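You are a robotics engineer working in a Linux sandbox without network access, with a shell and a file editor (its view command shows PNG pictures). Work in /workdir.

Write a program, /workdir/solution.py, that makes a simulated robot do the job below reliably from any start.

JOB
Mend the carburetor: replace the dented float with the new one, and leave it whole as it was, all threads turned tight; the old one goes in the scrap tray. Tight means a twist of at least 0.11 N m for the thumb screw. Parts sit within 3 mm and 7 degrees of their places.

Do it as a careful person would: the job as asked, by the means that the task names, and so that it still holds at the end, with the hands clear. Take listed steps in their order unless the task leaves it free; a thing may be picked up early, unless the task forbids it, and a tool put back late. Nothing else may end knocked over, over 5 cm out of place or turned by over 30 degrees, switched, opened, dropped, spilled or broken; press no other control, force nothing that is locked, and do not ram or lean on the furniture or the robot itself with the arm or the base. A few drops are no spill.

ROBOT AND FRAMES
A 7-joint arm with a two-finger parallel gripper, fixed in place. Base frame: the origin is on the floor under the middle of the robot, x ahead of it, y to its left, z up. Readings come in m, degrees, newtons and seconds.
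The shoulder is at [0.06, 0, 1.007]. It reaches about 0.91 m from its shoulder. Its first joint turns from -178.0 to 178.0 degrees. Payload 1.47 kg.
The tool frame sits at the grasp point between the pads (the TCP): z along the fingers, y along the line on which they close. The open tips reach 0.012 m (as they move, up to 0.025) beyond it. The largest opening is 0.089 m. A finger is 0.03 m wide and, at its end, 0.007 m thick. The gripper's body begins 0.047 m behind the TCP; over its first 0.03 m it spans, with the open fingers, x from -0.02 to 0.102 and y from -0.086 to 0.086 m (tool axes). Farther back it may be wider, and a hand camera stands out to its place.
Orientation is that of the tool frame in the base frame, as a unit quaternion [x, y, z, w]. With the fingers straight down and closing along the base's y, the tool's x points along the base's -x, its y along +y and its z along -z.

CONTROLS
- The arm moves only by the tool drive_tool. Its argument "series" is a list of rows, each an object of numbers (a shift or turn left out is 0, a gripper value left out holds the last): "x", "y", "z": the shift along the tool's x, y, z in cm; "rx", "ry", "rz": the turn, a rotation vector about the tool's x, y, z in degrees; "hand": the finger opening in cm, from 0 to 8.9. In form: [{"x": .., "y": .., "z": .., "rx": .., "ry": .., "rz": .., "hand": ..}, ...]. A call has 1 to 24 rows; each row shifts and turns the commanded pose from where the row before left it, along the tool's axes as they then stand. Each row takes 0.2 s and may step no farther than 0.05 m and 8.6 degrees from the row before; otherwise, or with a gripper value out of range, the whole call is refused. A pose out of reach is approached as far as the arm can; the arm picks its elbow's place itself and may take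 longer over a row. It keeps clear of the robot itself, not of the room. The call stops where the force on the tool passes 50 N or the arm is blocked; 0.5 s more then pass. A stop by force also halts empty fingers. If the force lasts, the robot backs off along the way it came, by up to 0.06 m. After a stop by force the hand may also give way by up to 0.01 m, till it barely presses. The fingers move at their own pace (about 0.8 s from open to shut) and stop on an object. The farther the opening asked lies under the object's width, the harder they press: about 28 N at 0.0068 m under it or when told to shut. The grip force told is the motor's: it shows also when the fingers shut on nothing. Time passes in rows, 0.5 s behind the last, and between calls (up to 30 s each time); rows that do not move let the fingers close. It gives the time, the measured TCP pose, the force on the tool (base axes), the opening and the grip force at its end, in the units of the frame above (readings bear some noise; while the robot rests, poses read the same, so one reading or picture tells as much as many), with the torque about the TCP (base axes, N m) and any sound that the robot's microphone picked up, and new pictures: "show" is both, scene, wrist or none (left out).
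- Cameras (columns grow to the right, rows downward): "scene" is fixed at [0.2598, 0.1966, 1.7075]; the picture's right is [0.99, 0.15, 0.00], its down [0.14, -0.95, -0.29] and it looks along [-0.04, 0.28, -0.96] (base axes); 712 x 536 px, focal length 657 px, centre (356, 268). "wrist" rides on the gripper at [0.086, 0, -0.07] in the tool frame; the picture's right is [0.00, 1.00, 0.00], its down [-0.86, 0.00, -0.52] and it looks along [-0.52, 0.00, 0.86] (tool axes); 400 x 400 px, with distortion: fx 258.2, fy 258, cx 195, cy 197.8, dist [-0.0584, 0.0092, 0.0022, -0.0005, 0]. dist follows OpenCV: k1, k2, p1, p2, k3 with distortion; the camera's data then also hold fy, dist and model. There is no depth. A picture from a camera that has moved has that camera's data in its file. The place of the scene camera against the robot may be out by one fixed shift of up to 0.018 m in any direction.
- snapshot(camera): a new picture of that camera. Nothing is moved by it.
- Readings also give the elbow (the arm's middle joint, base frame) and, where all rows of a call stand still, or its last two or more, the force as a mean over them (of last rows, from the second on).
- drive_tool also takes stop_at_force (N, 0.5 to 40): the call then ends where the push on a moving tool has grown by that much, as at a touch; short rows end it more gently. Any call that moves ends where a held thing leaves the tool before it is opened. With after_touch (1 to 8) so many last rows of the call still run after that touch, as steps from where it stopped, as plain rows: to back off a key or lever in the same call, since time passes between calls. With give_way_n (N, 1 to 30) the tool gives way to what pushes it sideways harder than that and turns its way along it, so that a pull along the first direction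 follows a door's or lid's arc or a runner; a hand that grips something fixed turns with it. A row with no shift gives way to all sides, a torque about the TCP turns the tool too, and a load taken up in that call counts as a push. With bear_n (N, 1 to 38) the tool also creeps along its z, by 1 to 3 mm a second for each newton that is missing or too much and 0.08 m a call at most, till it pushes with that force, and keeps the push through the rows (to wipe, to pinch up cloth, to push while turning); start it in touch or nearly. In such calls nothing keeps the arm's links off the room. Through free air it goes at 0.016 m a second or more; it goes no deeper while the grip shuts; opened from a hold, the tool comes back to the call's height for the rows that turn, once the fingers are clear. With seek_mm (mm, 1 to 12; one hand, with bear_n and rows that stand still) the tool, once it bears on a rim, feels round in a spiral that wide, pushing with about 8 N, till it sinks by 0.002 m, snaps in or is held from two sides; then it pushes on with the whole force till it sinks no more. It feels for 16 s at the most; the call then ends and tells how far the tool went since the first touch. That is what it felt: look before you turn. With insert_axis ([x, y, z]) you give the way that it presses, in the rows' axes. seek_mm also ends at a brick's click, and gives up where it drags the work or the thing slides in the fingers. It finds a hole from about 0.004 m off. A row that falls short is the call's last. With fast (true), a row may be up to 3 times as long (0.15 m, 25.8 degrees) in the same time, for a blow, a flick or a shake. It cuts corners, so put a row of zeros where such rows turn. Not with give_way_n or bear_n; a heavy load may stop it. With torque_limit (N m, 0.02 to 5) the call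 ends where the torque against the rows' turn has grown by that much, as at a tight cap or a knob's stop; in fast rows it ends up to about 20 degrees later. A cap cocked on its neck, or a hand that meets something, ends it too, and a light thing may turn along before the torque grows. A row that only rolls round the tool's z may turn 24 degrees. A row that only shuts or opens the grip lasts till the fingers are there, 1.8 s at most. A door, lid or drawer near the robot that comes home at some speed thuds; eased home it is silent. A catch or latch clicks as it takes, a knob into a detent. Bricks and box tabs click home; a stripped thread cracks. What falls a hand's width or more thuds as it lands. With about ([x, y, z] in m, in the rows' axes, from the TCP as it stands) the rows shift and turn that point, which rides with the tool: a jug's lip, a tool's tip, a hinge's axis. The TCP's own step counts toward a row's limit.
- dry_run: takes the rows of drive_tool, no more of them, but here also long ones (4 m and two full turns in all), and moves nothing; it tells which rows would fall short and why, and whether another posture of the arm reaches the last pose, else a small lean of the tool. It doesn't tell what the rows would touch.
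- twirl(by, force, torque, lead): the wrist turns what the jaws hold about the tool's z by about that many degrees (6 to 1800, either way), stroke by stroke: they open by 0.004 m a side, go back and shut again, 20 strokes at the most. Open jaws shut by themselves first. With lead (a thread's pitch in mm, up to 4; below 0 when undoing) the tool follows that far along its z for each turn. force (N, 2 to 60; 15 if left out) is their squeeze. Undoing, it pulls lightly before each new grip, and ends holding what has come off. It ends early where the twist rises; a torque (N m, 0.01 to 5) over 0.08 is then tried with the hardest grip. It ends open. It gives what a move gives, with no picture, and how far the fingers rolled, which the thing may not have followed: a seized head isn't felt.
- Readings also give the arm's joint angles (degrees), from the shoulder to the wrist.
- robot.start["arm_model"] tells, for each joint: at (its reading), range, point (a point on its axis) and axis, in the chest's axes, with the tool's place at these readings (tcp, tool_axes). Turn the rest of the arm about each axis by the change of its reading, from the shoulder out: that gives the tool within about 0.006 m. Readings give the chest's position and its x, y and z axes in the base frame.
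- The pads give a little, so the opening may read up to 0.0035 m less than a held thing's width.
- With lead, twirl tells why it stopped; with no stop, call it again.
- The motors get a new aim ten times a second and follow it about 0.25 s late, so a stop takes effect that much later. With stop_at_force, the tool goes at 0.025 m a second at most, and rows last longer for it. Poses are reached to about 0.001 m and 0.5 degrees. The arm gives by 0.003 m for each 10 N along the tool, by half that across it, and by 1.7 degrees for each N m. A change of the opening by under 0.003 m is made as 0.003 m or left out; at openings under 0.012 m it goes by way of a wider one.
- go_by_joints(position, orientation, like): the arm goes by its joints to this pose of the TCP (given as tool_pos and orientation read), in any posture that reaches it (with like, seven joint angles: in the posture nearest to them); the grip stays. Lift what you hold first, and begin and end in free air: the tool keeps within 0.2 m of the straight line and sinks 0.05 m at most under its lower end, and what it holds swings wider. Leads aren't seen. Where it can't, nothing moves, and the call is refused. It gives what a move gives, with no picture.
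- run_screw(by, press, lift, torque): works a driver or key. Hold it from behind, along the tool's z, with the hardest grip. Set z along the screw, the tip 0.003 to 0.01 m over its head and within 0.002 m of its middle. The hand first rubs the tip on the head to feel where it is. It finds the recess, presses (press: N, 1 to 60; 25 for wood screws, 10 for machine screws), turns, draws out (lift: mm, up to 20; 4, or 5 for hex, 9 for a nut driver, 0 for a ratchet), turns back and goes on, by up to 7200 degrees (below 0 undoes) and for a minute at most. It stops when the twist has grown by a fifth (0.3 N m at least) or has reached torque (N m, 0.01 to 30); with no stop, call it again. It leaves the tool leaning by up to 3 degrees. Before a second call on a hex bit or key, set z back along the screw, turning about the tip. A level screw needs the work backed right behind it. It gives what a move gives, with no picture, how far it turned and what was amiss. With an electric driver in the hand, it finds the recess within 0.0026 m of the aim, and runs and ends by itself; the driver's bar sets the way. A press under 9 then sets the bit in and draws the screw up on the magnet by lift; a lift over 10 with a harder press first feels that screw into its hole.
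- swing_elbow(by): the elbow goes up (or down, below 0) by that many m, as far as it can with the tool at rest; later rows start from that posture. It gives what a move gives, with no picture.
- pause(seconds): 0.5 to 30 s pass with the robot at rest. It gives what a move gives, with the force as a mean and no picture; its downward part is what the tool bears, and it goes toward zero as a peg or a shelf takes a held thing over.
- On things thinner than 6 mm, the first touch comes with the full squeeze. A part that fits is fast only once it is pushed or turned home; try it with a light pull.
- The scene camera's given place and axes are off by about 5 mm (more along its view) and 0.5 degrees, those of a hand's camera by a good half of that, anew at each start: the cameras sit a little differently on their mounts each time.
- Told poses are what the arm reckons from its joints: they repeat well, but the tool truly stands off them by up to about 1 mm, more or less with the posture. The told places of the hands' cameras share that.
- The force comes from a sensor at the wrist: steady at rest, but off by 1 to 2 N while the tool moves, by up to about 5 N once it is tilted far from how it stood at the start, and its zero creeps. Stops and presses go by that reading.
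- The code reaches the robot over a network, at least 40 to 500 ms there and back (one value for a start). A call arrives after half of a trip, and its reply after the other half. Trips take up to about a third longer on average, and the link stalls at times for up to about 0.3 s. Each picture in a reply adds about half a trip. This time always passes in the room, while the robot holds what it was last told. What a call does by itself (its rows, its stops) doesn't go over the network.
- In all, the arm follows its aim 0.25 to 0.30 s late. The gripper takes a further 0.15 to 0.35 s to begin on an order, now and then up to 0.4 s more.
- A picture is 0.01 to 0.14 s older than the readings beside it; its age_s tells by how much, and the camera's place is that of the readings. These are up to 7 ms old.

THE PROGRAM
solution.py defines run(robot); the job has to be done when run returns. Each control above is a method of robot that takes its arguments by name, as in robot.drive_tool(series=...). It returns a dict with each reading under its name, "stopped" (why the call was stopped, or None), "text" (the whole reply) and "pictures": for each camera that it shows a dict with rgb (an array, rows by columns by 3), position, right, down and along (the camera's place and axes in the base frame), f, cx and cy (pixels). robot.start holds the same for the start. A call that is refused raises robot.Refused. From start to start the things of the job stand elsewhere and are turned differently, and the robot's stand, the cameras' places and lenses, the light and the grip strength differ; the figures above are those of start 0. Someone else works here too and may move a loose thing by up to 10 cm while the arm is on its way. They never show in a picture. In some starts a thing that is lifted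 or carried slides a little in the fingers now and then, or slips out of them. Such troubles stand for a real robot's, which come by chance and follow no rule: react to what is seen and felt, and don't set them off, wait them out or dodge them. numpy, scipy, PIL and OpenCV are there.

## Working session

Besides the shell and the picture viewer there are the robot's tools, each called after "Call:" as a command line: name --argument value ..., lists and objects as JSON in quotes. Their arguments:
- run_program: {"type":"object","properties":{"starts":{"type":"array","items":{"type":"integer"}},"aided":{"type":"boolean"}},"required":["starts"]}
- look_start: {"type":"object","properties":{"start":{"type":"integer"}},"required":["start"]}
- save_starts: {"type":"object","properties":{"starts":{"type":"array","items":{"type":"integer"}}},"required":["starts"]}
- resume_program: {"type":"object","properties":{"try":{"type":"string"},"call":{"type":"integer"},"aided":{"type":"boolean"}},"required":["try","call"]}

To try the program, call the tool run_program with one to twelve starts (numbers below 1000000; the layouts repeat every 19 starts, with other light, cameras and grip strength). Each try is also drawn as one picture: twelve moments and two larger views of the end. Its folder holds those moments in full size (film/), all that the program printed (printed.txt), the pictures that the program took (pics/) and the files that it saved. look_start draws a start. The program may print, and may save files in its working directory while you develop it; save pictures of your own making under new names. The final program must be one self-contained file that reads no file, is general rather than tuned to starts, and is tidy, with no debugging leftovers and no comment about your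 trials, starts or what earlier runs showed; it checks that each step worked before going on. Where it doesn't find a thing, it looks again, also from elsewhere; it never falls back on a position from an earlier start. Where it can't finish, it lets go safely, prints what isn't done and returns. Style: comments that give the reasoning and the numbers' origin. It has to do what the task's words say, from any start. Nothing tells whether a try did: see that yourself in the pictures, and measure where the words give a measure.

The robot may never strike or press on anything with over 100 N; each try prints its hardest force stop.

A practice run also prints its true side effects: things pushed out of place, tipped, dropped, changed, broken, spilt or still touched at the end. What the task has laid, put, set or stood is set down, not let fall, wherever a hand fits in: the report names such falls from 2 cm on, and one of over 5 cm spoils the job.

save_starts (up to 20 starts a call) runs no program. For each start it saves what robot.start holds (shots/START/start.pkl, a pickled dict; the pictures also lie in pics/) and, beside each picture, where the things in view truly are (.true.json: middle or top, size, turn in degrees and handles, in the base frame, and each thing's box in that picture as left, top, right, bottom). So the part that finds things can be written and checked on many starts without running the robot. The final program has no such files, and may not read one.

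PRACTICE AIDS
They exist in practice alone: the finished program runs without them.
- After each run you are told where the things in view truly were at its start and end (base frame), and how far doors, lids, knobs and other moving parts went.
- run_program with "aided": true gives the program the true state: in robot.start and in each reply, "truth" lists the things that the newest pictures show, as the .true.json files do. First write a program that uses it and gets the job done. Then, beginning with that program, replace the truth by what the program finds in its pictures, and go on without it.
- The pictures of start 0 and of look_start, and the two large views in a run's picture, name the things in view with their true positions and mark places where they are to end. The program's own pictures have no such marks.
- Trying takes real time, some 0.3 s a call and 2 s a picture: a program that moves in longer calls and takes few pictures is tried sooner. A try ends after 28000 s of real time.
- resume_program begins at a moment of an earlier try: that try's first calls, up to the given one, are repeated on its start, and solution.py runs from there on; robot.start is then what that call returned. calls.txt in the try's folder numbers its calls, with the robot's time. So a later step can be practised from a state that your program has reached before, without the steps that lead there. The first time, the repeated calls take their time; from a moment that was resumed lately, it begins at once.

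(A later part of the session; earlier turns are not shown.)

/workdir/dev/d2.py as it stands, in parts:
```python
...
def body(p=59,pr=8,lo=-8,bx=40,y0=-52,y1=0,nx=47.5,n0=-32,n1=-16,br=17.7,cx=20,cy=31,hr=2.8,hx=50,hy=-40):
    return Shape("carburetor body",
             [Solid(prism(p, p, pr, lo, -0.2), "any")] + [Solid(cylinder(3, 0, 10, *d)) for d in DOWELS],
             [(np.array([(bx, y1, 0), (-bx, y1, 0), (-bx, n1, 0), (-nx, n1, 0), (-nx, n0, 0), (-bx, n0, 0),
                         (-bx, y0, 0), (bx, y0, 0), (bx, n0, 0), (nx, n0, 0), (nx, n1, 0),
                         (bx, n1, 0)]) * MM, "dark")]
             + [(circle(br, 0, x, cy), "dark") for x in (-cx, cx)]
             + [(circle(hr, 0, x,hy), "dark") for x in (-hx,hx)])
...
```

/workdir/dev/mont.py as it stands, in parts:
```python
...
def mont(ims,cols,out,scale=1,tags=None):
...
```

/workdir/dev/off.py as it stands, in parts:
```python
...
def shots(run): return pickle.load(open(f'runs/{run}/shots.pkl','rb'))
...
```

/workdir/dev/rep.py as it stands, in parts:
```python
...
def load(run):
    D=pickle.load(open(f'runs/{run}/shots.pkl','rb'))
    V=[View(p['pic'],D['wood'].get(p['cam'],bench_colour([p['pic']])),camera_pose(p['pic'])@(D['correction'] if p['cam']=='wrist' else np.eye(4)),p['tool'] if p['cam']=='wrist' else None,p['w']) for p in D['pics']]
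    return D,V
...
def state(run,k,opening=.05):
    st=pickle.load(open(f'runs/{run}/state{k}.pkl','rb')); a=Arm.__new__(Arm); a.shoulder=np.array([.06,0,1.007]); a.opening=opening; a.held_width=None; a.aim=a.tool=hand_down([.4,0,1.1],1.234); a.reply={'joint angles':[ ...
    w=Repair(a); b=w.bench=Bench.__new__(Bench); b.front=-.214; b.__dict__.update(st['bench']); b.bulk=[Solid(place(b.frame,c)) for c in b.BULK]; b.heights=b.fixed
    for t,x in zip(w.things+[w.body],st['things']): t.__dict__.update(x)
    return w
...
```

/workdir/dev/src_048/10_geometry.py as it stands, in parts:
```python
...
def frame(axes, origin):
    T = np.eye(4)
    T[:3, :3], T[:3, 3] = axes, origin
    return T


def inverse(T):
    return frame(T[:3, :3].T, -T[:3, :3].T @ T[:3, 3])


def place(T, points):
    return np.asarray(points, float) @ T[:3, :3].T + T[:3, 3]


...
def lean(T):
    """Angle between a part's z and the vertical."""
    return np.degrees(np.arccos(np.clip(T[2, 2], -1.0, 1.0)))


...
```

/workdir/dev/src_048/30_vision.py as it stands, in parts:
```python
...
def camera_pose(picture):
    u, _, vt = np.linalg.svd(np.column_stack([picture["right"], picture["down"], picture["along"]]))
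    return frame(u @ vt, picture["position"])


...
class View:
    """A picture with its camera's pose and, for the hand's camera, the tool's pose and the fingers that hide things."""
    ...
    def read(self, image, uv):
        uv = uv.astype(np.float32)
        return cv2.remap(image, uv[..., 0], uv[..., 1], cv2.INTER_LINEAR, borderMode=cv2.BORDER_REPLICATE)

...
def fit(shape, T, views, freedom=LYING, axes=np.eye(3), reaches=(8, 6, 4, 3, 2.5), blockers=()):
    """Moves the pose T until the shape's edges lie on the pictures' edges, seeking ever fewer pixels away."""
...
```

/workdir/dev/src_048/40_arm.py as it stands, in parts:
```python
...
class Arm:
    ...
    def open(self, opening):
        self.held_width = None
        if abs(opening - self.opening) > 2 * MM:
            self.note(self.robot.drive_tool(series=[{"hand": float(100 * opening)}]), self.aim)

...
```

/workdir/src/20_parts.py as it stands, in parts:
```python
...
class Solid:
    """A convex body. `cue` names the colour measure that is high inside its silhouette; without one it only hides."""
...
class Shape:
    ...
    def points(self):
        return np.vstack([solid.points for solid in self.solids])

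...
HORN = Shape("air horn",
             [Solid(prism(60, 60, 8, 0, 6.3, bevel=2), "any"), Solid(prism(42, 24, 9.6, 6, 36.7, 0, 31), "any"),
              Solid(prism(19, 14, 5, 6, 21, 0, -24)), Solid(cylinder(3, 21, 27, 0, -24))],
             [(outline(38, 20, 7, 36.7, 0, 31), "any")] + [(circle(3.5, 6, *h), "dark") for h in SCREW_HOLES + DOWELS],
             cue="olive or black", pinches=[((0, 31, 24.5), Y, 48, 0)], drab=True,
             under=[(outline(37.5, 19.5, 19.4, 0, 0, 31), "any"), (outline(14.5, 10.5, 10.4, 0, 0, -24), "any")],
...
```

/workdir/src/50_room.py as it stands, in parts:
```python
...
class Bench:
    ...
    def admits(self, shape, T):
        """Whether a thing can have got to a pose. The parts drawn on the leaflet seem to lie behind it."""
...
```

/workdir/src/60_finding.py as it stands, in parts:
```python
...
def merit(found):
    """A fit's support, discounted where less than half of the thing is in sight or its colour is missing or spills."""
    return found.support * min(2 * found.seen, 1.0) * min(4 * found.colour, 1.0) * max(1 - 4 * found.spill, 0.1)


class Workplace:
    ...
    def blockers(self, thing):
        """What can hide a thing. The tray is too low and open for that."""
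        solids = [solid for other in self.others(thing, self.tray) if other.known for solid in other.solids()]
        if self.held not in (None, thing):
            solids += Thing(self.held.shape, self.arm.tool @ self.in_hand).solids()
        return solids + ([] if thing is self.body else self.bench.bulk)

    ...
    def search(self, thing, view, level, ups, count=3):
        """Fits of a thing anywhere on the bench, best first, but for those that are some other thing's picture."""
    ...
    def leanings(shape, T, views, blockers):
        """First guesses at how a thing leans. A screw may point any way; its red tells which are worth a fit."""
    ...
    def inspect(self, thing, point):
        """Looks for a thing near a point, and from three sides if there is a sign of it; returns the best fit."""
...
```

View /workdir/runs/049_start126/film.png

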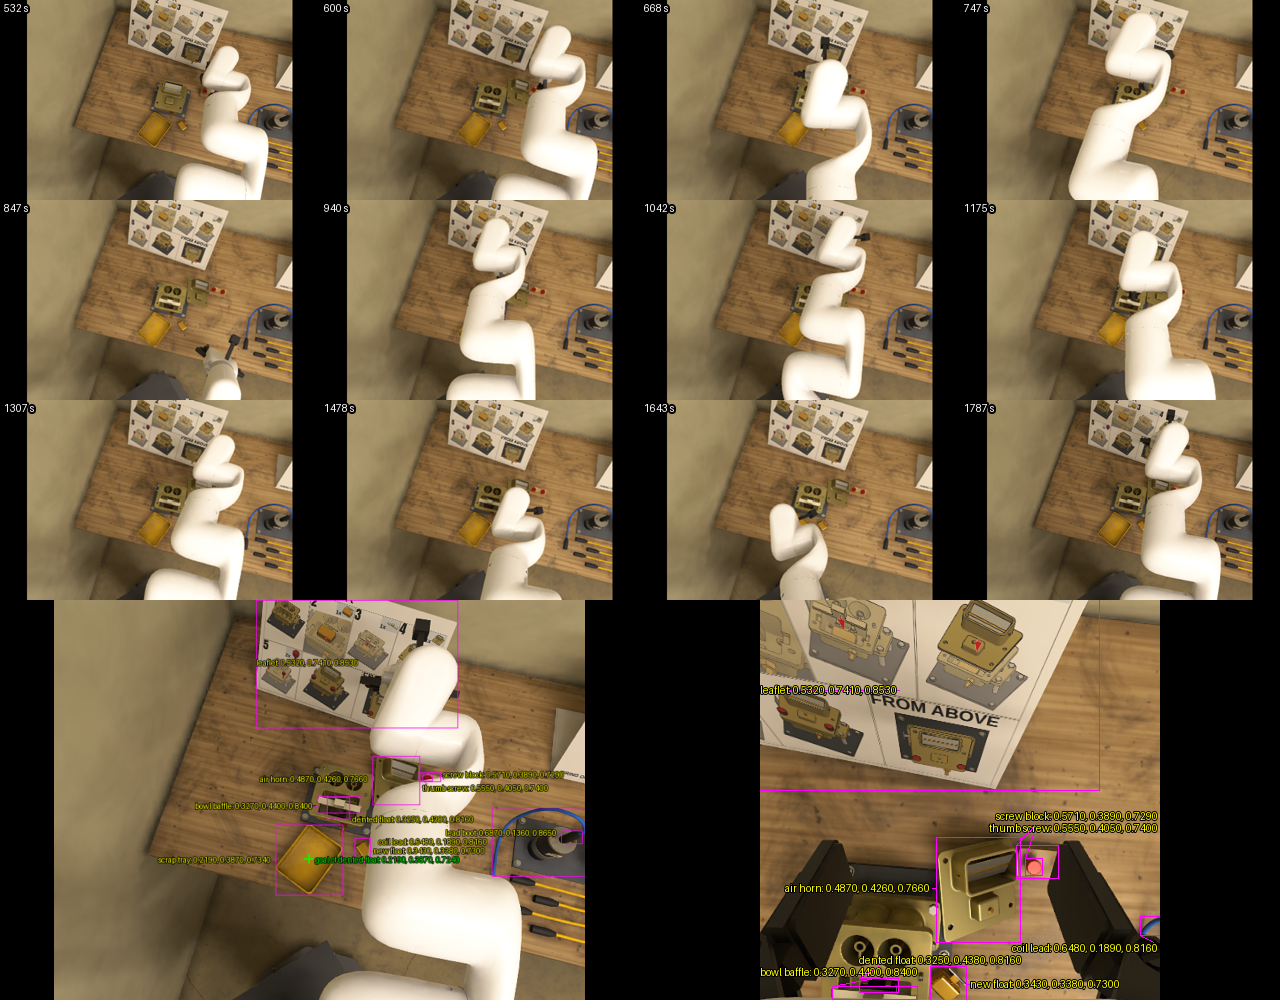

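```bash
cd /workdir && grep -h "= refine air horn" runs/0[2-4][0-4]*/log.txt runs/03*/log.txt | python3 -c "
import sys,re,numpy as np
m=[]
for l in sys.stdin:
    a=re.search(r'sup ([\d.]+) seen ([\d.]+) col ([\d.]+)',l); s,e,c=map(float,a.groups())
    t=re.search(r'TRUTH-est \[([^\]]+)\]',l)
    err=np.linalg.norm([float(x) for x in t.group(1).split()]) if t else -1
    m.append((s*min(2*e,1)*min(4*c,1),err))
m=np.array(m); g=m[(m[:,1]>=0)&(m[:,1]<5),0]; print(len(g),np.percentile(g,[0,1,5,25,50,95]).round(2)); print(np.sort(m[m[:,1]>=5,0]).round(2))
"
OMP_NUM_THREADS=1 timeout 300 python3 - <<'E'
import sys; sys.argv=['x']
exec(open('dev/rep.py').read())
D,V=load('049_start126')
print([(p['n']) for p in D['pics'][:60]])
idx=list(range(2,14))
mont([V[i].rgb for i in idx],4,'v/m.png',1,[str(D['pics'][i]['n']) for i in idx])
import pickle
D['pics']=D['pics'][:60]
import os; os.makedirs('runs/x49',exist_ok=True); pickle.dump(D,open('runs/x49/shots.pkl','wb'))
E
sed -n 17,52p runs/049_start126/log.txt | cut -c1-200
```

```text
182 [0.46 0.73 0.75 0.84 0.87 0.96]
[0.15 0.17 0.18 ... 0.68 0.69 0.69]
[136, 139, 152, 155, 158, 161, 164, 171, 178, 181, 188, 195, 198, 201, 204, 207, 213, 216, 219, 226, 233, 236, 239, 246, 249, 252, 255, 258, 261, 264, 267, 274, 282, 285, 291, 297, 301, 304, 307, 310, 313, 316, 319, 322, 325, 328, 331, 334, 337, 340, 343, 346, 349, 352, 355, 358, 361, 368, 378, 383]
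 146  554.9 EXP drop at -4 98
 147  556.2 drive 1  [97.8 23.9 55.6 | -179.9 0.0 -179.9] F [-0.4, 0.1, 0.0] w 0.0697 J 22 22 29 105 -12 57 -79  
 148  558.9 pause 0 {'seconds': 2} [97.9 23.8 55.4 | -179.9 0.0 -179.9] F [-0.2, 0.1, -0.1] w 0.0697 J 22 22 29 105 -12 57 -79  
 148  558.9 > locate air horn
 150  563.0   drive 15  [99.0 -29.3 62.7 | 92.5 -25.0 -179.7] F [-0.5, -0.4, 0.1] w 0.0697 J 20 -2 28 142 4 15 -3  
 151  564.5   drive 1  [99.1 -29.0 62.4 | 92.5 -24.9 -179.8] F [-0.3, -0.4, -0.1] w 0.0877 J 20 -2 28 142 4 15 -3  
 152  565.5   PIC 2
 152  565.5   = search air horn [118.0 79.1 -105.1 | 8.8 0.0 -0.0]0.48 [118.2 78.7 -105.1 | -171.3 -0.0 0.0]0.40 cpu 0.6
 152  565.5   = search air horn [120.9 77.3 -77.4 | -173.3 -0.0 165.0]0.39 [120.2 81.2 -77.4 | 10.0 0.0 165.0]0.36 
 152  565.5   = search air horn [206.6 39.0 -54.9 | 5.0 0.0 -99.0]0.25 [203.0 40.4 -54.9 | 94.8 0.0 -99.0]0.15 
 152  565.5   = search air horn [154.8 55.0 -60.2 | -77.8 61.0 180.0]0.19 [164.4 56.3 -60.2 | 99.9 61.0 -180.0]0.17 
 152  565.5   = search air horn [155.8 78.5 -60.2 | -168.6 -61.0 -180.0]0.28 [154.1 78.6 -60.2 | -77.8 -61.0 180.0]0.23 
 152  565.5   = search air horn [144.6 69.2 -55.0 | -85.3 90.0 -167.9]0.23 [87.1 112.3 -55.0 | -85.4 90.0 -176.7]0.19 cpu 0.5
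 152  565.5   = search air horn [149.7 62.2 -55.0 | 95.4 -90.0 -4.3]0.23 [149.4 62.0 -55.0 | 93.9 -90.0 174.7]0.18 
 152  565.5   = search air horn [148.0 86.5 -60.0 | 91.1 68.0 -0.0]0.49 [119.0 -58.0 -60.0 | -93.0 68.0 0.0]0.25 cpu 0.6
 152  565.5   = search air horn [150.1 68.4 -60.0 | -86.0 -68.0 0.0]0.19 [112.5 -49.1 -60.0 | 86.8 -68.0 -0.0]0.18 cpu 0.5
 152  565.5   = search air horn [134.5 85.7 -60.0 | -177.6 0.0 68.0]0.31 [129.8 80.5 -60.0 | -82.1 -0.0 68.0]0.25 
 152  565.5   = search air horn [202.8 91.8 -60.0 | -179.8 0.0 -68.0]0.14 [199.0 89.9 -60.0 | 95.0 0.0 -68.0]0.07 
 154  574.5   drive 12  [114.6 102.4 87.9 | 162.8 -5.0 179.7] F [-0.1, 0.0, -0.2] w 0.0877 J 24 34 28 81 -12 66 -66  
 155  575.5   PIC 3
 157  580.3   drive 19  [172.8 101.0 87.7 | 12.9 -5.1 179.9] F [-0.1, 0.3, -0.2] w 0.0877 J 43 32 -1 81 -5 66 76  
 158  581.2   PIC 4
 158  581.2     = search air horn [222.2 87.2 -77.2 | -177.6 0.0 0.0]0.16 [221.9 88.2 -77.2 | 1.8 -0.0 -0.0]0.10 
 158  581.2     = search air horn [124.3 76.5 -49.5 | -173.1 -0.0 165.0]0.36 [124.5 75.8 -49.5 | 10.2 0.0 165.0]0.28 
 158  581.2     = search air horn [206.6 39.0 -54.9 | 5.0 0.0 -99.0]0.25 [203.0 40.4 -54.9 | 94.8 0.0 -99.0]0.15 
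 158  581.2     = search air horn [206.9 61.5 -57.3 | 90.9 61.0 180.0]0.14 [203.0 60.1 -57.3 | -86.3 61.0 -180.0]0.13 
 158  581.2     = search air horn [153.4 61.5 -57.3 | -79.4 -61.0 180.0]0.23 [155.7 58.7 -57.3 | -171.0 -61.0 -180.0]0.15 cpu 0.5
 158  581.2     = search air horn [144.6 69.2 -55.0 | -85.3 90.0 -167.9]0.23 [87.1 112.3 -55.0 | -85.4 90.0 -176.7]0.19 cpu 0.5
 158  581.2     = search air horn [149.7 62.2 -55.0 | 95.4 -90.0 -4.3]0.23 [149.4 62.0 -55.0 | 93.9 -90.0 174.7]0.18 
 158  581.2     = search air horn [148.0 86.5 -60.0 | 91.1 68.0 -0.0]0.49 [119.0 -58.0 -60.0 | -93.0 68.0 0.0]0.25 cpu 0.5
 158  581.2     = search air horn [150.1 68.4 -60.0 | -86.0 -68.0 0.0]0.19 [112.5 -49.1 -60.0 | 86.8 -68.0 -0.0]0.18 cpu 0.6
 158  581.2     = search air horn [134.5 85.7 -60.0 | -177.6 0.0 68.0]0.31 [129.8 80.5 -60.0 | -82.1 -0.0 68.0]0.25 
 158  581.2     = search air horn [202.8 91.8 -60.0 | -179.8 0.0 -68.0]0.14 [199.0 89.9 -60.0 | 95.0 0.0 -68.0]0.07 
 158  581.2     = refine air horn [148.2 86.5 -60.0 | 91.4 68.0 -0.0] sup 0.31 seen 0.91 col 0.64 TRUTH-est [-23.5 -24.7 -16.4] yaw 8 tilt 29 cpu 2.0
 158  581.2   = recognise air horn [148.2 86.5 -60.0 | 91.4 68.0 -0.0] 0.31 cpu 18.8
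 160  603.6   drive 13  [100.2 -29.4 163.1 | 92.3 -28.1 -180.0] F [-0.4, -0.4, -0.2] w 0.0877 J 47 -13 1 137 0 28 0  
```

View /workdir/v/m.png

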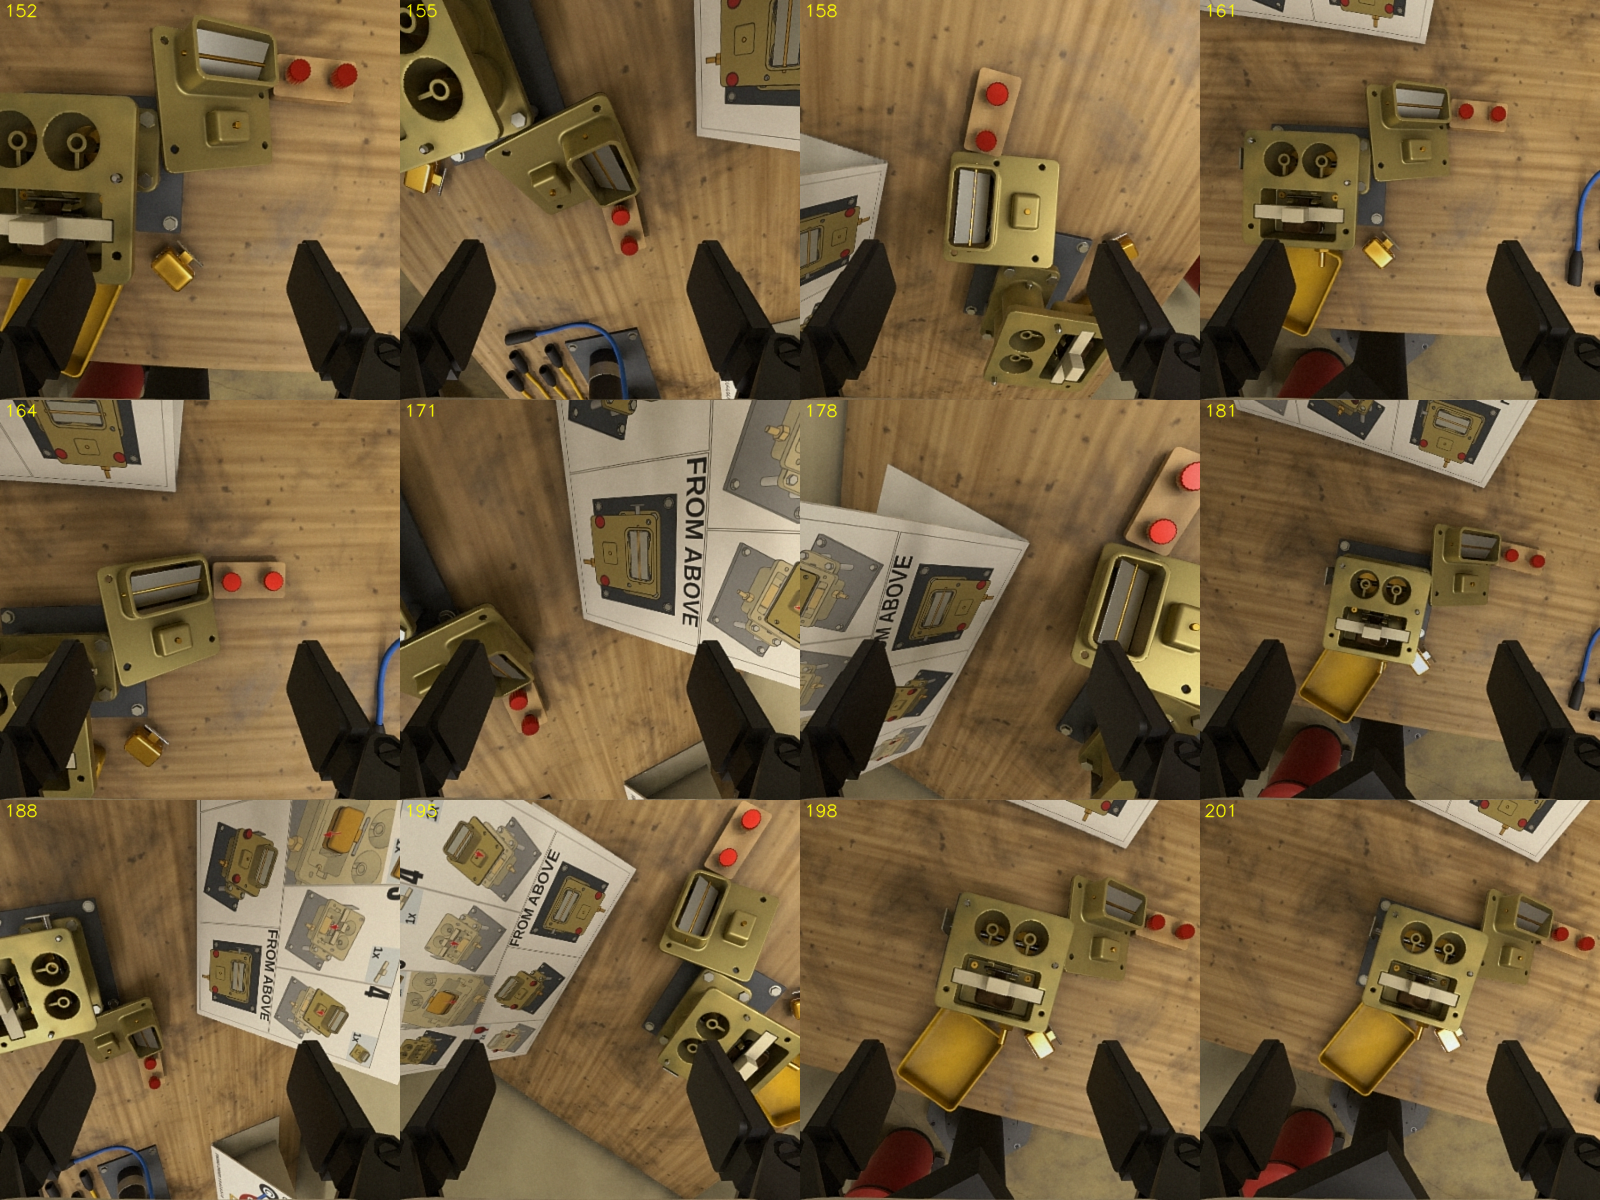

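```bash
cd /workdir && for d in runs/0*; do [ -f $d/log.txt ] && [ -f $d/shots.pkl ] && grep -B1 "= recognise air horn" $d/log.txt | grep "refine air horn" | head -3 | sed "s|^|$d |" | cut -c1-190; done; ls runs/049_start126 runs/044_start126
```

```text
runs/018_start14  352  886.2       = refine air horn [-1.7 27.7 -97.1 | 89.3 0.0 -0.0] sup 0.50 seen 0.49 col 0.87 TRUTH-est [ 291.  -182.7  -18.4] yaw -7 tilt 0 
runs/018_start14  464 1083.2       = refine air horn [-43.7 28.5 -110.2 | -90.3 -0.0 0.0] sup 0.38 seen 0.44 col 0.45 TRUTH-est [ 333.  -183.5   -5.3] yaw -7 tilt 0 
runs/018_start14  504 1156.3       = refine air horn [-9.9 15.6 -99.2 | 1.0 -0.0 -0.0] sup 0.37 seen 0.39 col 0.42 TRUTH-est [ 299.2 -170.6  -16.3] yaw -7 tilt 0 
runs/021_start41  132  612.0       = refine air horn [-9.5 8.3 -115.0 | 59.6 0.0 -0.0] sup 0.48 seen 0.31 col 0.38 TRUTH-est [-13.    3.7 119.9] yaw 56 tilt 5 cpu 1.2
runs/021_start41  144  636.4       = refine air horn [-19.3 10.3 3.8 | 56.3 -3.1 -4.0] sup 0.88 seen 0.82 col 0.62 TRUTH-est [-1.6  1.8  1.2] yaw 56 tilt 5 cpu 1.3
runs/021_start43  135  533.2       = refine air horn [-140.3 -11.7 -107.5 | 25.6 -0.5 -6.9] sup 0.97 seen 0.90 col 0.57 TRUTH-est [0.3 0.  0.1] yaw 26 tilt 7 cpu 1.3
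runs/021_start45  130  541.2       = refine air horn [156.9 -75.2 -115.0 | 9.0 -0.0 -0.0] sup 0.85 seen 0.86 col 0.78 TRUTH-est [-1.3 -0.3  1.2] yaw 9 tilt 0 
runs/021_start46  427 1164.0       = refine air horn [-169.1 -62.7 -115.0 | 12.1 -0.0 0.0] sup 0.96 seen 0.91 col 0.55 TRUTH-est [0.1 0.1 0.6] yaw 12 tilt 0 cpu 0.7
runs/021_start49  131  550.4       = refine air horn [182.0 -20.1 -85.9 | -10.9 -0.1 15.3] sup 0.64 seen 0.86 col 0.68 TRUTH-est [  1.9   6.8 -30.1] yaw 169 tilt 165 cpu 1.2
runs/021_start49  143  572.1       = refine air horn [0.4 0.1 -6.3 | -180.0 0.0 0.0] sup 0.52 seen 0.46 col 0.74 TRUTH-est [ 182.6  -18.2 -110.3] yaw 169 tilt 165 cpu 1.2
runs/021_start49  152  588.7       = refine air horn [179.3 -17.8 -103.8 | 170.9 0.0 0.0] sup 0.45 seen 0.78 col 0.63 TRUTH-est [  3.7  -0.2 -12.8] yaw 169 tilt 165 cpu 1.2
runs/023_start41  145  578.4       = refine air horn [0.1 0.2 -11.8 | -89.5 -16.0 -0.4] sup 0.45 seen 0.55 col 0.77 TRUTH-est [-141.9 -154.1 -103.8] yaw -47 tilt 165 cpu 1.3
runs/023_start41  156  599.8       = refine air horn [-23.1 28.7 -115.0 | 89.8 0.0 0.0] sup 0.48 seen 0.48 col 0.63 TRUTH-est [-118.6 -177.6   -1.2] yaw -47 tilt 165 cpu 1.4
runs/023_start41  170  625.9       = refine air horn [23.8 29.0 -115.0 | 89.8 0.0 -0.0] sup 0.62 seen 0.40 col 0.86 TRUTH-est [-165.4 -177.8   -1.2] yaw -47 tilt 165 cpu 1.4
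runs/023_start43  149  563.5       = refine air horn [-197.3 -36.8 -85.1 | 100.5 -16.8 -1.2] sup 0.53 seen 0.84 col 0.60 TRUTH-est [ -0.5   8.9 -30.5] yaw -170 tilt 165 cpu 1.3
runs/023_start43  162  584.7       = refine air horn [0.2 -1.4 -16.7 | 179.7 -0.9 20.3] sup 0.59 seen 0.44 col 0.69 TRUTH-est [-197.6  -38.2  -98.6] yaw -170 tilt 165 cpu 1.3
runs/023_start43  175  605.6       = refine air horn [-197.1 -36.8 -85.7 | 10.0 -0.2 16.4] sup 0.56 seen 0.66 col 0.59 TRUTH-est [ -0.9   8.7 -30.1] yaw -170 tilt 165 cpu 1.3
runs/023_start49  146  559.7       = refine air horn [106.4 -67.6 -88.4 | 27.3 -17.5 -4.4] sup 0.59 seen 0.69 col 0.55 TRUTH-est [  8.5   1.3 -27.3] yaw 117 tilt 165 cpu 1.5
runs/023_start49  160  583.0       = refine air horn [0.4 0.5 -7.2 | -89.4 -0.0 0.0] sup 0.58 seen 0.46 col 0.73 TRUTH-est [ 108.9  -68.  -109.4] yaw 117 tilt 165 cpu 1.2
runs/023_start49  170  600.8       = refine air horn [105.9 -67.9 -85.7 | -63.5 -0.4 15.8] sup 0.64 seen 0.72 col 0.55 TRUTH-est [  7.9   2.5 -30.2] yaw 117 tilt 165 cpu 1.3
runs/024_start58  142  540.2       = refine air horn [214.0 -108.9 -115.0 | -8.8 -0.0 -0.0] sup 0.94 seen 0.86 col 0.69 TRUTH-est [0.5 0.9 0.8] yaw -9 tilt 0 cpu 0.5
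runs/026_start71  327 1021.4       = refine air horn [259.0 -38.2 -115.0 | 1.5 -0.0 -0.0] sup 0.86 seen 1.00 col 0.83 TRUTH-est [0.5 0.6 1.1] yaw 1 tilt 0 cpu 0.6
runs/031_start75  275  812.4       = refine air horn [170.3 -117.9 -115.0 | 0.1 -0.0 -0.0] sup 0.92 seen 0.98 col 0.79 TRUTH-est [ 1.2 -1.2  0.1] yaw -0 tilt 0 cpu 0.9
runs/031_start82  372 1026.0       = refine air horn [-177.8 -77.1 -115.0 | -0.3 -0.0 -0.0] sup 0.89 seen 0.86 col 0.58 TRUTH-est [0.1 2.2 1. ] yaw -0 tilt 0 cpu 0.7
runs/038_start92  356  898.6       = refine air horn [-327.4 -86.0 -115.0 | 2.0 -0.0 -0.0] sup 0.95 seen 1.00 col 0.54 TRUTH-est [ 0.2 -1.1  0.1] yaw 2 tilt 0 cpu 0.6
runs/038_start94  282  841.7       = refine air horn [174.8 -118.2 -115.0 | -0.1 -0.0 -0.0] sup 0.86 seen 1.00 col 0.75 TRUTH-est [ 0.8 -1.4 -0.4] yaw 1 tilt 0 cpu 0.7
runs/038_start94  375 1012.4       = refine air horn [174.8 -115.9 -115.0 | -0.4 -0.0 -0.0] sup 0.88 seen 1.00 col 0.78 TRUTH-est [ 0.8 -0.9 -0.4] yaw -0 tilt 0 cpu 0.7
runs/039_start102  150  568.8       = refine air horn [137.0 3.9 -108.6 | -3.1 7.3 0.2] sup 0.94 seen 0.97 col 0.78 TRUTH-est [ 1.1 -0.2  1.5] yaw -3 tilt 7 cpu 1.8
runs/039_start103  147  563.6       = refine air horn [3.3 -12.6 3.7 | 5.1 -4.4 0.5] sup 0.91 seen 1.00 col 0.71 TRUTH-est [-0.4  0.6  0. ] yaw 5 tilt 4 cpu 1.7
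runs/039_start104  239  707.5       = refine air horn [-169.5 -55.2 -103.5 | 32.1 -12.7 -0.1] sup 0.90 seen 1.00 col 0.70 TRUTH-est [0.4 0.3 1.2] yaw 32 tilt 12 cpu 2.0
runs/039_start104  377  931.5       = refine air horn [23.6 9.2 -115.0 | -0.0 -0.0 -0.0] sup 0.63 seen 0.25 col 1.00 TRUTH-est [ 150.9 -129.5    0.3] yaw 33 tilt 0 cpu 2.6
runs/039_start104  389  958.9       = refine air horn [174.1 -120.2 -115.0 | 32.6 0.0 -0.0] sup 0.98 seen 1.00 col 0.78 TRUTH-est [ 0.4 -0.2  0.3] yaw 33 tilt 0 cpu 0.7
runs/039_start105  159  621.7       = refine air horn [-30.5 30.5 2.6 | 94.6 2.3 -7.0] sup 0.86 seen 1.00 col 0.50 TRUTH-est [-0.1  1.6  1. ] yaw 95 tilt 8 cpu 2.1
runs/043_start113  310  846.2       = refine air horn [175.4 -119.2 -115.0 | 0.2 -0.0 -0.0] sup 0.93 seen 1.00 col 0.77 TRUTH-est [ 0.8 -0.1  0.4] yaw -0 tilt 0 cpu 0.6
runs/043_start116  158  574.1       = refine air horn [-230.6 -34.0 -86.0 | 30.5 -0.4 15.1] sup 0.60 seen 1.00 col 0.69 TRUTH-est [ -2.6   7.1 -29.6] yaw -149 tilt 165 cpu 1.5
runs/043_start116  171  598.1       = refine air horn [-230.6 -33.8 -85.6 | 30.4 -0.7 15.4] sup 0.56 seen 1.00 col 0.70 TRUTH-est [ -2.5   7.1 -30.1] yaw -149 tilt 165 cpu 1.5
runs/043_start116  186  624.0       = refine air horn [-0.1 12.0 -8.7 | -179.5 0.0 0.0] sup 0.40 seen 0.74 col 0.43 TRUTH-est [-230.7  -43.1 -107.6] yaw -149 tilt 165 cpu 1.5
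runs/043_start120  269  833.0       = refine air horn [-142.0 -67.6 -111.1 | 2.2 -4.0 0.3] sup 0.95 seen 1.00 col 0.62 TRUTH-est [0.4 1.6 0.8] yaw 2 tilt 4 cpu 1.9
runs/044_start126  158  574.5       = refine air horn [-24.7 29.4 -115.0 | 90.7 0.0 -0.0] sup 0.46 seen 0.50 col 0.95 TRUTH-est [-124.1   15.4    0.2] yaw -6 tilt 0 cpu 1.5
runs/044_start126  170  598.9       = refine air horn [-149.2 44.4 -115.0 | -5.5 -0.0 0.0] sup 0.96 seen 1.00 col 0.68 TRUTH-est [0.4 0.3 0.2] yaw -6 tilt 0 
runs/044_start126  361  982.3       = refine air horn [-149.4 44.6 -115.0 | -5.5 -0.0 0.0] sup 0.95 seen 1.00 col 0.69 TRUTH-est [0.5 0.2 0.2] yaw -6 tilt 0 cpu 0.6
runs/048_start126  158  578.5     = refine air horn [62.6 3.6 -55.0 | -101.3 90.0 -98.6] sup 0.40 seen 0.92 col 0.57 TRUTH-est [19.  -1.6  2.5] yaw -1 tilt 70 cpu 1.2
runs/048_start126  170  621.6     = refine air horn [61.8 2.2 -55.0 | -75.3 90.0 -74.0] sup 0.47 seen 0.92 col 0.61 TRUTH-est [19.7 -0.7  2.5] yaw -1 tilt 70 cpu 1.3
runs/048_start126  182  658.0     = refine air horn [-0.5 10.7 -6.5 | 113.5 59.9 -137.7] sup 0.47 seen 0.53 col 0.72 TRUTH-est [107.    6.1 -39.2] yaw -1 tilt 70 cpu 0.9
runs/049_start126  158  581.2     = refine air horn [148.2 86.5 -60.0 | 91.4 68.0 -0.0] sup 0.31 seen 0.91 col 0.64 TRUTH-est [-23.5 -24.7 -16.4] yaw 8 tilt 29 cpu 2.0
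runs/049_start126  178  645.3     = refine air horn [136.6 81.5 -60.2 | -175.2 -61.0 -180.0] sup 0.38 seen 0.56 col 0.71 TRUTH-est [ 3.6 -1.3 -0.4] yaw 8 tilt 29 cpu 1.6
runs/049_start126  195  687.9     = refine air horn [143.3 96.5 -54.9 | 1.8 -0.0 -99.0] sup 0.48 seen 0.78 col 0.54 TRUTH-est [-18.4 -35.8 -11.7] yaw 8 tilt 29 cpu 1.6
runs/044_start126:
calls.txt
film
film.png
log.txt
pics
printed.txt
shots.pkl
solution.py
state1.pkl
state10.pkl
state11.pkl
state2.pkl
state3.pkl
state4.pkl
state5.pkl
state6.pkl
state7.pkl
state8.pkl
state9.pkl

runs/049_start126:
calls.txt
drop0.pkl
film
film.png
log.txt
pics
printed.txt
shots.pkl
solution.py
```

```bash
cd /workdir && cat > dev/t57.py <<'E'
"""builds the horn test set"""
import sys; sys.argv=['x']
exec(open('dev/rep.py').read())
CASES=[('021_start41',144),('021_start43',135),('021_start45',130),('021_start49',131),('023_start43',149),('023_start49',146),('039_start102',150),('039_start103',147),('039_start104',239),('039_start105',159),('043_start116',158),('043_start120',269),('044_start126',170),('048_start126',158),('048_start126',170),('049_start126',158),('049_start126',178),('049_start126',207),('049_start126',346),('031_start75',275),('038_start92',356)]
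out=[]
for run,n in CASES:
    D,V=load(run); i=max(k for k,p in enumerate(D['pics']) if p['n']<=n)
    tr=None
    for p in D['pics'][i-2:i+1]:
        t=p['truth']; t=t['things'] if isinstance(t,dict) else t
        tr=next((x for x in t or [] if x['name']=='air horn' and 'centre' in x),tr)
    out.append(dict(name=f'{run}:{n}',C=D['C'],wood=D['wood'],correction=D['correction'],pics=D['pics'][i-2:i+1],truth=tr))
    print(run,n,[p['n'] for p in out[-1]['pics']],tr and (place(inverse(D['C']),tr['centre'])*1000).round(),tr and tr.get('tilt'))
pickle.dump(out,open('dev/hornset.pkl','wb'))
E
OMP_NUM_THREADS=1 timeout 560 python3 -u dev/t57.py
cat > dev/t58.py <<'E'
"""runs inspect() on the horn test set: t58.py PART PARTS"""
import sys,time,warnings; warnings.simplefilter('ignore'); A=sys.argv[1:]; sys.argv=['x']
exec(open('dev/rep.py').read())
S=pickle.load(open('dev/hornset.pkl','rb'))
def work(c):
    w=state('044_start126',3); b=w.bench; dz=c['C'][2,3]-b.frame[2,3]
    b.frame=c['C']; b.local=inverse(b.frame); b.z+=dz; b.fixed=np.full_like(b.fixed,b.z); b.heights=b.fixed; b.bulk=[Solid(place(b.frame,x)) for x in b.BULK]
    for t in w.things: t.pose=None; t.known=False
    w.body.pose=b.frame
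    V=[View(p['pic'],c['wood']['wrist'],camera_pose(p['pic'])@c['correction'],p['tool'],p['w']) for p in c['pics']]
    return w,V
def test(c):
    w,V=work(c); it=iter(V); w.look_at=lambda *a:next(it); w.open_sides=lambda *a:[(0,1),(0,2),(0,3)]
    v=V[0]; point=v.eye+v.camera[:3,2]*.25; t=time.process_time()
    f=w.inspect(w.horn,point); tr=c['truth']
    if f.pose is None: print(c['name'],'NONE'); return
    m=place(f.pose,(HORN.points.min(0)+HORN.points.max(0))/2); e=1000*np.linalg.norm(m-tr['centre'])
    print(c['name'],'OK ' if e<5 and abs(lean(f.pose)-tr.get('tilt',0))<5 else 'BAD','merit %.2f err %.0f lean %.0f/%s %.0fs'%(merit(f),e,lean(f.pose),tr.get('tilt'),time.process_time()-t),flush=True)
if A:
    for c in (S[int(A[0])::int(A[1])] if len(A)==2 else [S[int(k)] for k in A[2:]]): test(c)
E
(OMP_NUM_THREADS=1 timeout 500 python3 -u dev/t58.py 0 2 >/tmp/a 2>&1 & OMP_NUM_THREADS=1 timeout 500 python3 -u dev/t58.py 1 2 >/tmp/b 2>&1; wait); sort /tmp/a /tmp/b
```

```text
021_start41 144 [138, 141, 144] [-23.  12.  23.] 5
021_start43 135 [129, 132, 135] [-141.  -10.  -89.] 7
021_start45 130 [124, 127, 130] [156. -75. -95.] 0
021_start49 131 [125, 128, 131] [183. -18. -98.] 165
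023_start43 149 [141, 145, 149] [-197.  -33.  -98.] 165
023_start49 146 [139, 142, 146] [109. -68. -98.] 165
039_start102 150 [144, 147, 150] [140.   4. -89.] 7
039_start103 147 [141, 144, 147] [  1. -12.  22.] 4
039_start104 239 [233, 236, 239] [-172.  -57.  -84.] 12
039_start105 159 [153, 156, 159] [-33.  33.  22.] 8
043_start116 158 [152, 155, 158] [-231.  -31.  -98.] 165
043_start120 269 [263, 266, 269] [-143.  -66.  -92.] 4
044_start126 170 [164, 167, 170] [-149.   45.  -96.] 0
048_start126 158 [152, 155, 158] [100.   1. -52.] 70
048_start126 170 [164, 167, 170] [100.   1. -52.] 70
049_start126 158 [152, 155, 158] [124.  79. -69.] 29
049_start126 178 [164, 171, 178] [124.  79. -69.] 29
049_start126 207 [201, 204, 207] [124.  79. -69.] 29
049_start126 346 [340, 343, 346] [124.  79. -69.] 29
031_start75 275 [269, 272, 275] [ 171. -119.  -97.] 0
038_start92 356 [347, 350, 356] [-327.  -87.  -97.] 0
021_start41:144 BAD merit 0.37 err 88 lean 68/5 20s
021_start43:135 OK  merit 0.97 err 0 lean 7/7 23s
021_start45:130 OK  merit 0.86 err 2 lean 0/0 22s
021_start49:131 OK  merit 0.86 err 2 lean 165/165 22s
023_start43:149 OK  merit 0.94 err 1 lean 165/165 22s
023_start49:146 OK  merit 0.84 err 1 lean 165/165 21s
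031_start75:275 OK  merit 0.92 err 2 lean 0/0 22s
038_start92:356 OK  merit 0.95 err 1 lean 0/0 24s
039_start102:150 OK  merit 0.94 err 2 lean 7/7 25s
039_start103:147 OK  merit 0.91 err 1 lean 4/4 23s
039_start104:239 OK  merit 0.93 err 1 lean 12/12 25s
039_start105:159 BAD merit 0.40 err 120 lean 68/8 21s
043_start116:158 OK  merit 0.90 err 2 lean 165/165 22s
043_start120:269 OK  merit 0.94 err 2 lean 4/4 24s
044_start126:170 OK  merit 0.96 err 1 lean 0/0 23s
048_start126:158 OK  merit 0.72 err 1 lean 68/70 22s
048_start126:170 OK  merit 0.75 err 1 lean 68/70 22s
049_start126:158 BAD merit 0.27 err 33 lean 68/29 23s
049_start126:178 BAD merit 0.33 err 24 lean 119/29 23s
049_start126:207 BAD merit 0.29 err 34 lean 90/29 22s
049_start126:346 BAD merit 0.57 err 30 lean 154/29 24s
```

```bash
cd /workdir && cat > dev/t59.py <<'E'
import sys; A0=sys.argv[1:]; sys.argv=['x']
exec(open('dev/t58.py').read())
FREE=np.array([0.02,0.02,0.03,0.4,0.4,0.5])
for k in map(int,A0):
    c=S[k]; w,V=work(c); tr=c['truth']; print(c['name'],tr.get('tilt'))
    for vi,v in enumerate(V):
      for level in (0,.035,.115):
        row=[]; t=time.process_time()
        for ui,up in enumerate(HORN.ups):
            F=w.search(w.horn,v,w.bench.z+level,[up],2)
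            if not F: row.append('-'); continue
            bl=w.blockers(w.horn)
            G=[fit(HORN,T,[v],FREE,reaches=(10,7,4,2.5),blockers=bl) for T in [F[0].pose]+w.leanings(HORN,F[0].pose,[v],bl)[:8]]
            g=max([g for g in G if w.bench.admits(HORN,g.pose)],key=merit,default=F[0])
            m=place(g.pose,(HORN.points.min(0)+HORN.points.max(0))/2); e=1000*np.linalg.norm(m-tr['centre'])
            row.append('%.2f>%.2f%s'%(merit(F[0]),merit(g),'*' if e<10 and abs(lean(g.pose)-tr.get('tilt',0))<7 else ' '))
        print(vi,level,' '.join(row),'%.0fs'%(time.process_time()-t),flush=True)
E
(OMP_NUM_THREADS=1 timeout 500 python3 -u dev/t59.py 15 16 0 >/tmp/a 2>&1 & OMP_NUM_THREADS=1 timeout 500 python3 -u dev/t59.py 17 9 13 >/tmp/b 2>&1; wait); cat /tmp/a /tmp/b
```

```text
049_start126:158 29
0 0 0.31>0.40  0.40>0.49  0.25>0.34  0.19>0.32  0.28>0.38  0.23>0.33  0.23>0.59  0.49>0.54  0.18>0.23  0.31>0.41  0.16>0.19  8s
0 0.035 0.15>0.19  0.25>0.28  0.21>0.23  0.28>0.31  0.30>0.30  0.26>0.32  0.33>0.44  0.39>0.41  0.20>0.34  0.33>0.38  0.25>0.42  9s
0 0.115 0.35>0.35  0.26>0.26  0.23>0.31  0.22>0.27  0.26>0.36  0.22>0.52  0.35>0.28  0.29>0.36  - - - 7s
1 0 0.45>0.61  0.43>0.52  0.45>0.50  0.35>0.59  0.36>0.44  0.37>0.48  0.48>0.53  0.35>0.44  0.38>0.53  0.35>0.44  0.30>0.43  8s
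1 0.035 0.49>0.72* 0.44>0.51  0.29>0.35  0.31>0.47  0.33>0.40  0.34>0.41  0.31>0.51  0.23>0.32  0.36>0.43  0.29>0.22  0.24>0.39  8s
1 0.115 0.39>0.37  0.29>0.40  0.33>0.42  0.26>0.34  0.26>0.39  0.25>0.32  0.28>0.26  0.27>0.35  0.30>0.36  0.26>0.27  0.22>0.26  9s
2 0 0.47>0.65  0.48>0.77  0.55>0.63  0.31>0.41  0.20>0.29  0.46>0.54  0.36>0.49  0.36>0.41  0.41>0.44  0.35>0.52  0.34>0.41  9s
2 0.035 0.39>0.63  0.47>0.77  0.42>0.60  0.32>0.39  0.31>0.45  0.23>0.30  0.40>0.48  0.27>0.45  0.29>0.37  0.10>0.33  0.35>0.47  8s
2 0.115 0.27>0.33  0.28>0.36  0.35>0.39  0.28>0.33  0.24>0.35  0.34>0.47  0.27>0.33  0.30>0.34  0.25>0.26  0.22>0.26  0.27>0.35  9s
049_start126:178 29
0 0 0.39>0.80  0.46>0.67  0.43>0.62  0.37>0.42  0.44>0.56  0.41>0.67  0.44>0.62  0.26>0.38  0.47>0.48  0.32>0.33  0.31>0.43  8s
0 0.035 0.46>0.56  0.40>0.70  0.39>0.55  0.32>0.46  0.22>0.33  0.27>0.54  0.40>0.55  0.21>0.32  0.23>0.42  0.19>0.30  0.36>0.51  8s
0 0.115 0.34>0.34  0.25>0.31  0.26>0.40  0.33>0.44  0.33>0.45  0.21>0.28  0.29>0.44  0.30>0.43  0.31>0.42  0.15>0.27  0.24>0.39  8s
1 0 0.43>0.55  0.41>0.64  0.39>0.55  0.37>0.43  0.34>0.43  0.43>0.47  0.37>0.45  0.39>0.46  0.37>0.51  0.40>0.50  0.33>0.52  7s
1 0.035 0.39>0.55  0.28>0.42  0.39>0.44  0.26>0.33  0.36>0.41  0.33>0.53  0.34>0.45  0.37>0.42  0.35>0.41  0.26>0.36  0.37>0.51  8s
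1 0.115 0.40>0.39  0.36>0.49  0.36>0.36  0.29>0.28  0.35>0.35  0.26>0.39  0.25>0.31  0.24>0.33  0.34>0.39  0.30>0.52  0.31>0.39  8s
2 0 0.51>0.66  0.32>0.47  0.46>0.52  0.37>0.53  0.34>0.45  0.38>0.72  0.33>0.80  0.45>0.45  0.31>0.41  0.33>0.53  0.40>0.54  8s
2 0.035 0.06>0.14  0.34>0.40  0.38>0.54  0.30>0.36  0.29>0.34  0.25>0.65  0.29>0.46  0.40>0.48  0.40>0.42  0.25>0.36  0.37>0.41  7s
2 0.115 0.32>0.37  0.46>0.48  0.22>0.31  0.35>0.34  0.29>0.45  0.38>0.41  0.23>0.36  0.26>0.29  0.24>0.28  0.24>0.34  0.27>0.39  8s
021_start41:144 5
0 0 0.01>0.00  0.04>0.08  0.00>0.23  0.10>0.05  0.08>0.12  0.20>0.23  0.24>0.55  0.24>0.35  0.08>0.14  0.14>0.16  0.05>0.10  7s
0 0.035 0.02>0.09  0.04>0.05  0.00>0.00  0.08>0.24  0.06>0.09  0.15>0.25  0.19>0.18  0.02>0.11  0.04>0.16  0.19>0.44  0.05>0.11  7s
0 0.115 0.64>0.87* 0.45>0.58  0.32>0.35  0.13>0.24  0.24>0.31  0.19>0.21  0.24>0.33  0.14>0.20  0.20>0.39  0.27>0.32  0.31>0.43  8s
1 0 0.07>0.01  0.03>0.02  0.07>0.24  0.20>0.34  0.08>0.11  0.19>0.27  0.17>0.27  0.26>0.57  0.07>0.25  0.29>0.65  0.31>0.72  7s
1 0.035 0.02>0.04  0.10>0.07  0.04>0.13  0.38>0.47  0.06>0.17  0.19>0.25  0.23>0.34  0.40>0.55  0.03>0.20  0.00>0.16  0.13>0.11  7s
1 0.115 0.71>0.93* 0.51>0.54  0.19>0.28  0.35>0.41  0.33>0.46  0.34>0.22  0.24>0.33  0.32>0.47  0.32>0.40  0.34>0.40  0.51>0.83  8s
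2 0 0.32>0.43  0.36>0.53  0.23>0.40  0.31>0.40  0.38>0.56  0.35>0.34  0.28>0.32  0.35>0.44  0.23>0.39  0.19>0.29  0.41>0.52  7s
2 0.035 0.34>0.40  0.48>0.48  0.15>0.29  0.22>0.40  - 0.28>0.35  0.18>0.29  0.27>0.45  0.25>0.27  0.22>0.34  0.09>0.16  7s
2 0.115 0.69>0.81* 0.48>0.71  0.27>0.30  0.31>0.33  0.27>0.35  0.33>0.43  0.33>0.37  0.28>0.31  0.28>0.31  0.37>0.47  0.37>0.66  8s
049_start126:207 29
0 0 0.01>0.01  0.46>0.50  0.36>0.51  0.31>0.33  0.41>0.43  0.35>0.44  0.20>0.32  0.55>0.56  0.47>0.54  0.49>0.53  0.29>0.33  8s
0 0.035 0.02>0.02  0.36>0.48  0.06>0.10  0.06>0.17  0.03>0.23  0.24>0.34  0.21>0.28  0.10>0.18  0.26>0.30  0.24>0.36  0.43>0.44  8s
0 0.115 0.57>0.57  0.43>0.46  0.30>0.45  0.22>0.37  0.35>0.46  0.28>0.30  0.45>0.56  0.21>0.40  0.29>0.38  0.45>0.58  0.44>0.51  9s
1 0 0.05>0.09  0.48>0.59  0.49>0.53  0.43>0.60  0.34>0.52  0.38>0.68  0.40>0.54  0.42>0.50  0.42>0.71  0.51>0.69  0.37>0.52  8s
1 0.035 0.40>0.54  0.48>0.47  0.34>0.46  0.38>0.48  0.48>0.52  0.35>0.65  0.49>0.58  0.35>0.43  0.38>0.50  0.43>0.56  0.06>0.19  8s
1 0.115 0.51>0.51  0.51>0.42  0.32>0.45  0.39>0.50  0.45>0.47  0.45>0.47  0.41>0.45  0.38>0.43  0.35>0.44  0.37>0.40  0.40>0.44  9s
2 0 0.60>0.69  0.52>0.72  0.29>0.52  0.17>0.05  0.08>0.02  0.35>0.54  0.21>0.28  0.12>0.38  0.39>0.50  0.20>0.48  0.23>0.37  8s
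2 0.035 0.59>0.85  0.33>0.44  - 0.03>0.08  0.10>0.35  0.24>0.41  0.20>0.34  0.34>0.44  0.25>0.37  0.06>0.07  0.24>0.27  7s
2 0.115 0.47>0.47  0.47>0.57  0.35>0.36  0.42>0.48  0.55>0.56  0.36>0.45  0.33>0.37  0.35>0.41  0.28>0.44  0.36>0.26  0.27>0.40  9s
039_start105:159 8
0 0 0.29>0.55  0.39>0.61  0.53>0.78  0.39>0.44  0.32>0.41  0.25>0.27  0.20>0.40  0.18>0.23  0.28>0.48  0.34>0.69  0.33>0.79  8s
0 0.035 0.47>0.59  0.00>0.00  0.44>0.76  0.24>0.43  0.07>0.18  0.28>0.31  0.16>0.25  0.12>0.16  0.01>0.00  0.06>0.19  0.07>0.28  7s
0 0.115 0.71>0.93* 0.33>0.43  0.26>0.43  0.25>0.30  0.30>0.36  0.24>0.32  0.30>0.35  0.22>0.40  0.26>0.35  0.24>0.40  0.27>0.36  8s
1 0 0.39>0.52  0.31>0.59  0.32>0.38  0.01>0.13  0.00>0.10  0.24>0.29  0.23>0.36  - 0.35>0.82  0.11>0.22  0.28>0.34  7s
1 0.035 0.33>0.55  0.00>0.01  0.01>0.03  0.00>0.05  0.01>0.10  0.22>0.28  0.18>0.27  0.16>0.36  0.24>0.26  0.25>0.49  0.19>0.31  7s
1 0.115 0.48>0.56  0.39>0.48  0.15>0.24  0.32>0.47  0.29>0.35  0.28>0.26  0.13>0.20  0.28>0.35  0.25>0.31  0.32>0.40  0.38>0.52  8s
2 0 0.00>0.11  0.07>0.23  - 0.40>0.64  0.24>0.39  0.27>0.34  0.27>0.18  0.51>0.51  0.50>0.65  0.61>0.64  0.35>0.67  6s
2 0.035 0.02>0.18  0.11>0.36  0.12>0.27  0.44>0.62  - 0.41>0.22  0.44>0.17  0.09>0.49  0.25>0.36  - 0.29>0.71  6s
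2 0.115 0.70>0.94* 0.46>0.46  0.41>0.38  0.33>0.35  0.31>0.40  0.17>0.31  0.26>0.36  0.19>0.34  0.24>0.36  0.27>0.40  0.31>0.45  8s
048_start126:158 70
0 0 0.24>0.30  0.22>0.30  0.18>0.27  0.34>0.47  0.29>0.32  0.46>0.58  0.62>0.62  0.07>0.07  0.19>0.32* 0.13>0.18  0.17>0.36  7s
0 0.035 0.14>0.26  0.36>0.32  0.24>0.29  0.14>0.26  0.24>0.30  0.32>0.56  0.20>0.16  0.22>0.28  0.17>0.27  0.09>0.18  0.21>0.23  7s
0 0.115 0.38>0.38  0.27>0.36  0.20>0.26  0.24>0.39  0.28>0.45  0.29>0.33  0.25>0.32  0.25>0.35  0.19>0.20  0.14>0.24  0.30>0.61  8s
1 0 0.15>0.25  0.13>0.17  0.18>0.23  0.23>0.39  0.27>0.44  0.49>0.52  0.42>0.46  0.30>0.32  0.25>0.29  0.03>0.44  0.22>0.29  7s
1 0.035 0.09>0.13  0.16>0.19  0.25>0.40  0.29>0.43  0.31>0.46  0.15>0.22  0.30>0.42  0.17>0.33  0.12>0.26  0.24>0.42  0.13>0.19  7s
1 0.115 0.58>0.49  0.35>0.38  0.27>0.31  0.23>0.32  0.28>0.29  0.30>0.36  0.30>0.46  0.26>0.30  0.32>0.48  0.25>0.38  0.33>0.38  8s
2 0 0.33>0.38  0.57>0.61  0.24>0.42  0.19>0.24  0.19>0.27  0.48>0.60  0.56>0.63  0.45>0.51  0.44>0.59  0.27>0.36  0.21>0.26  7s
2 0.035 0.26>0.29  0.38>0.43  0.30>0.48  0.19>0.27  0.25>0.37  0.57>0.65  0.45>0.54  0.28>0.42  0.18>0.26  0.30>0.48  0.21>0.23  7s
2 0.115 0.36>0.50  0.41>0.46  0.38>0.46  0.38>0.39  0.33>0.45  0.44>0.52  0.34>0.39  0.45>0.54  0.31>0.36  0.37>0.36  0.27>0.41  8s
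```

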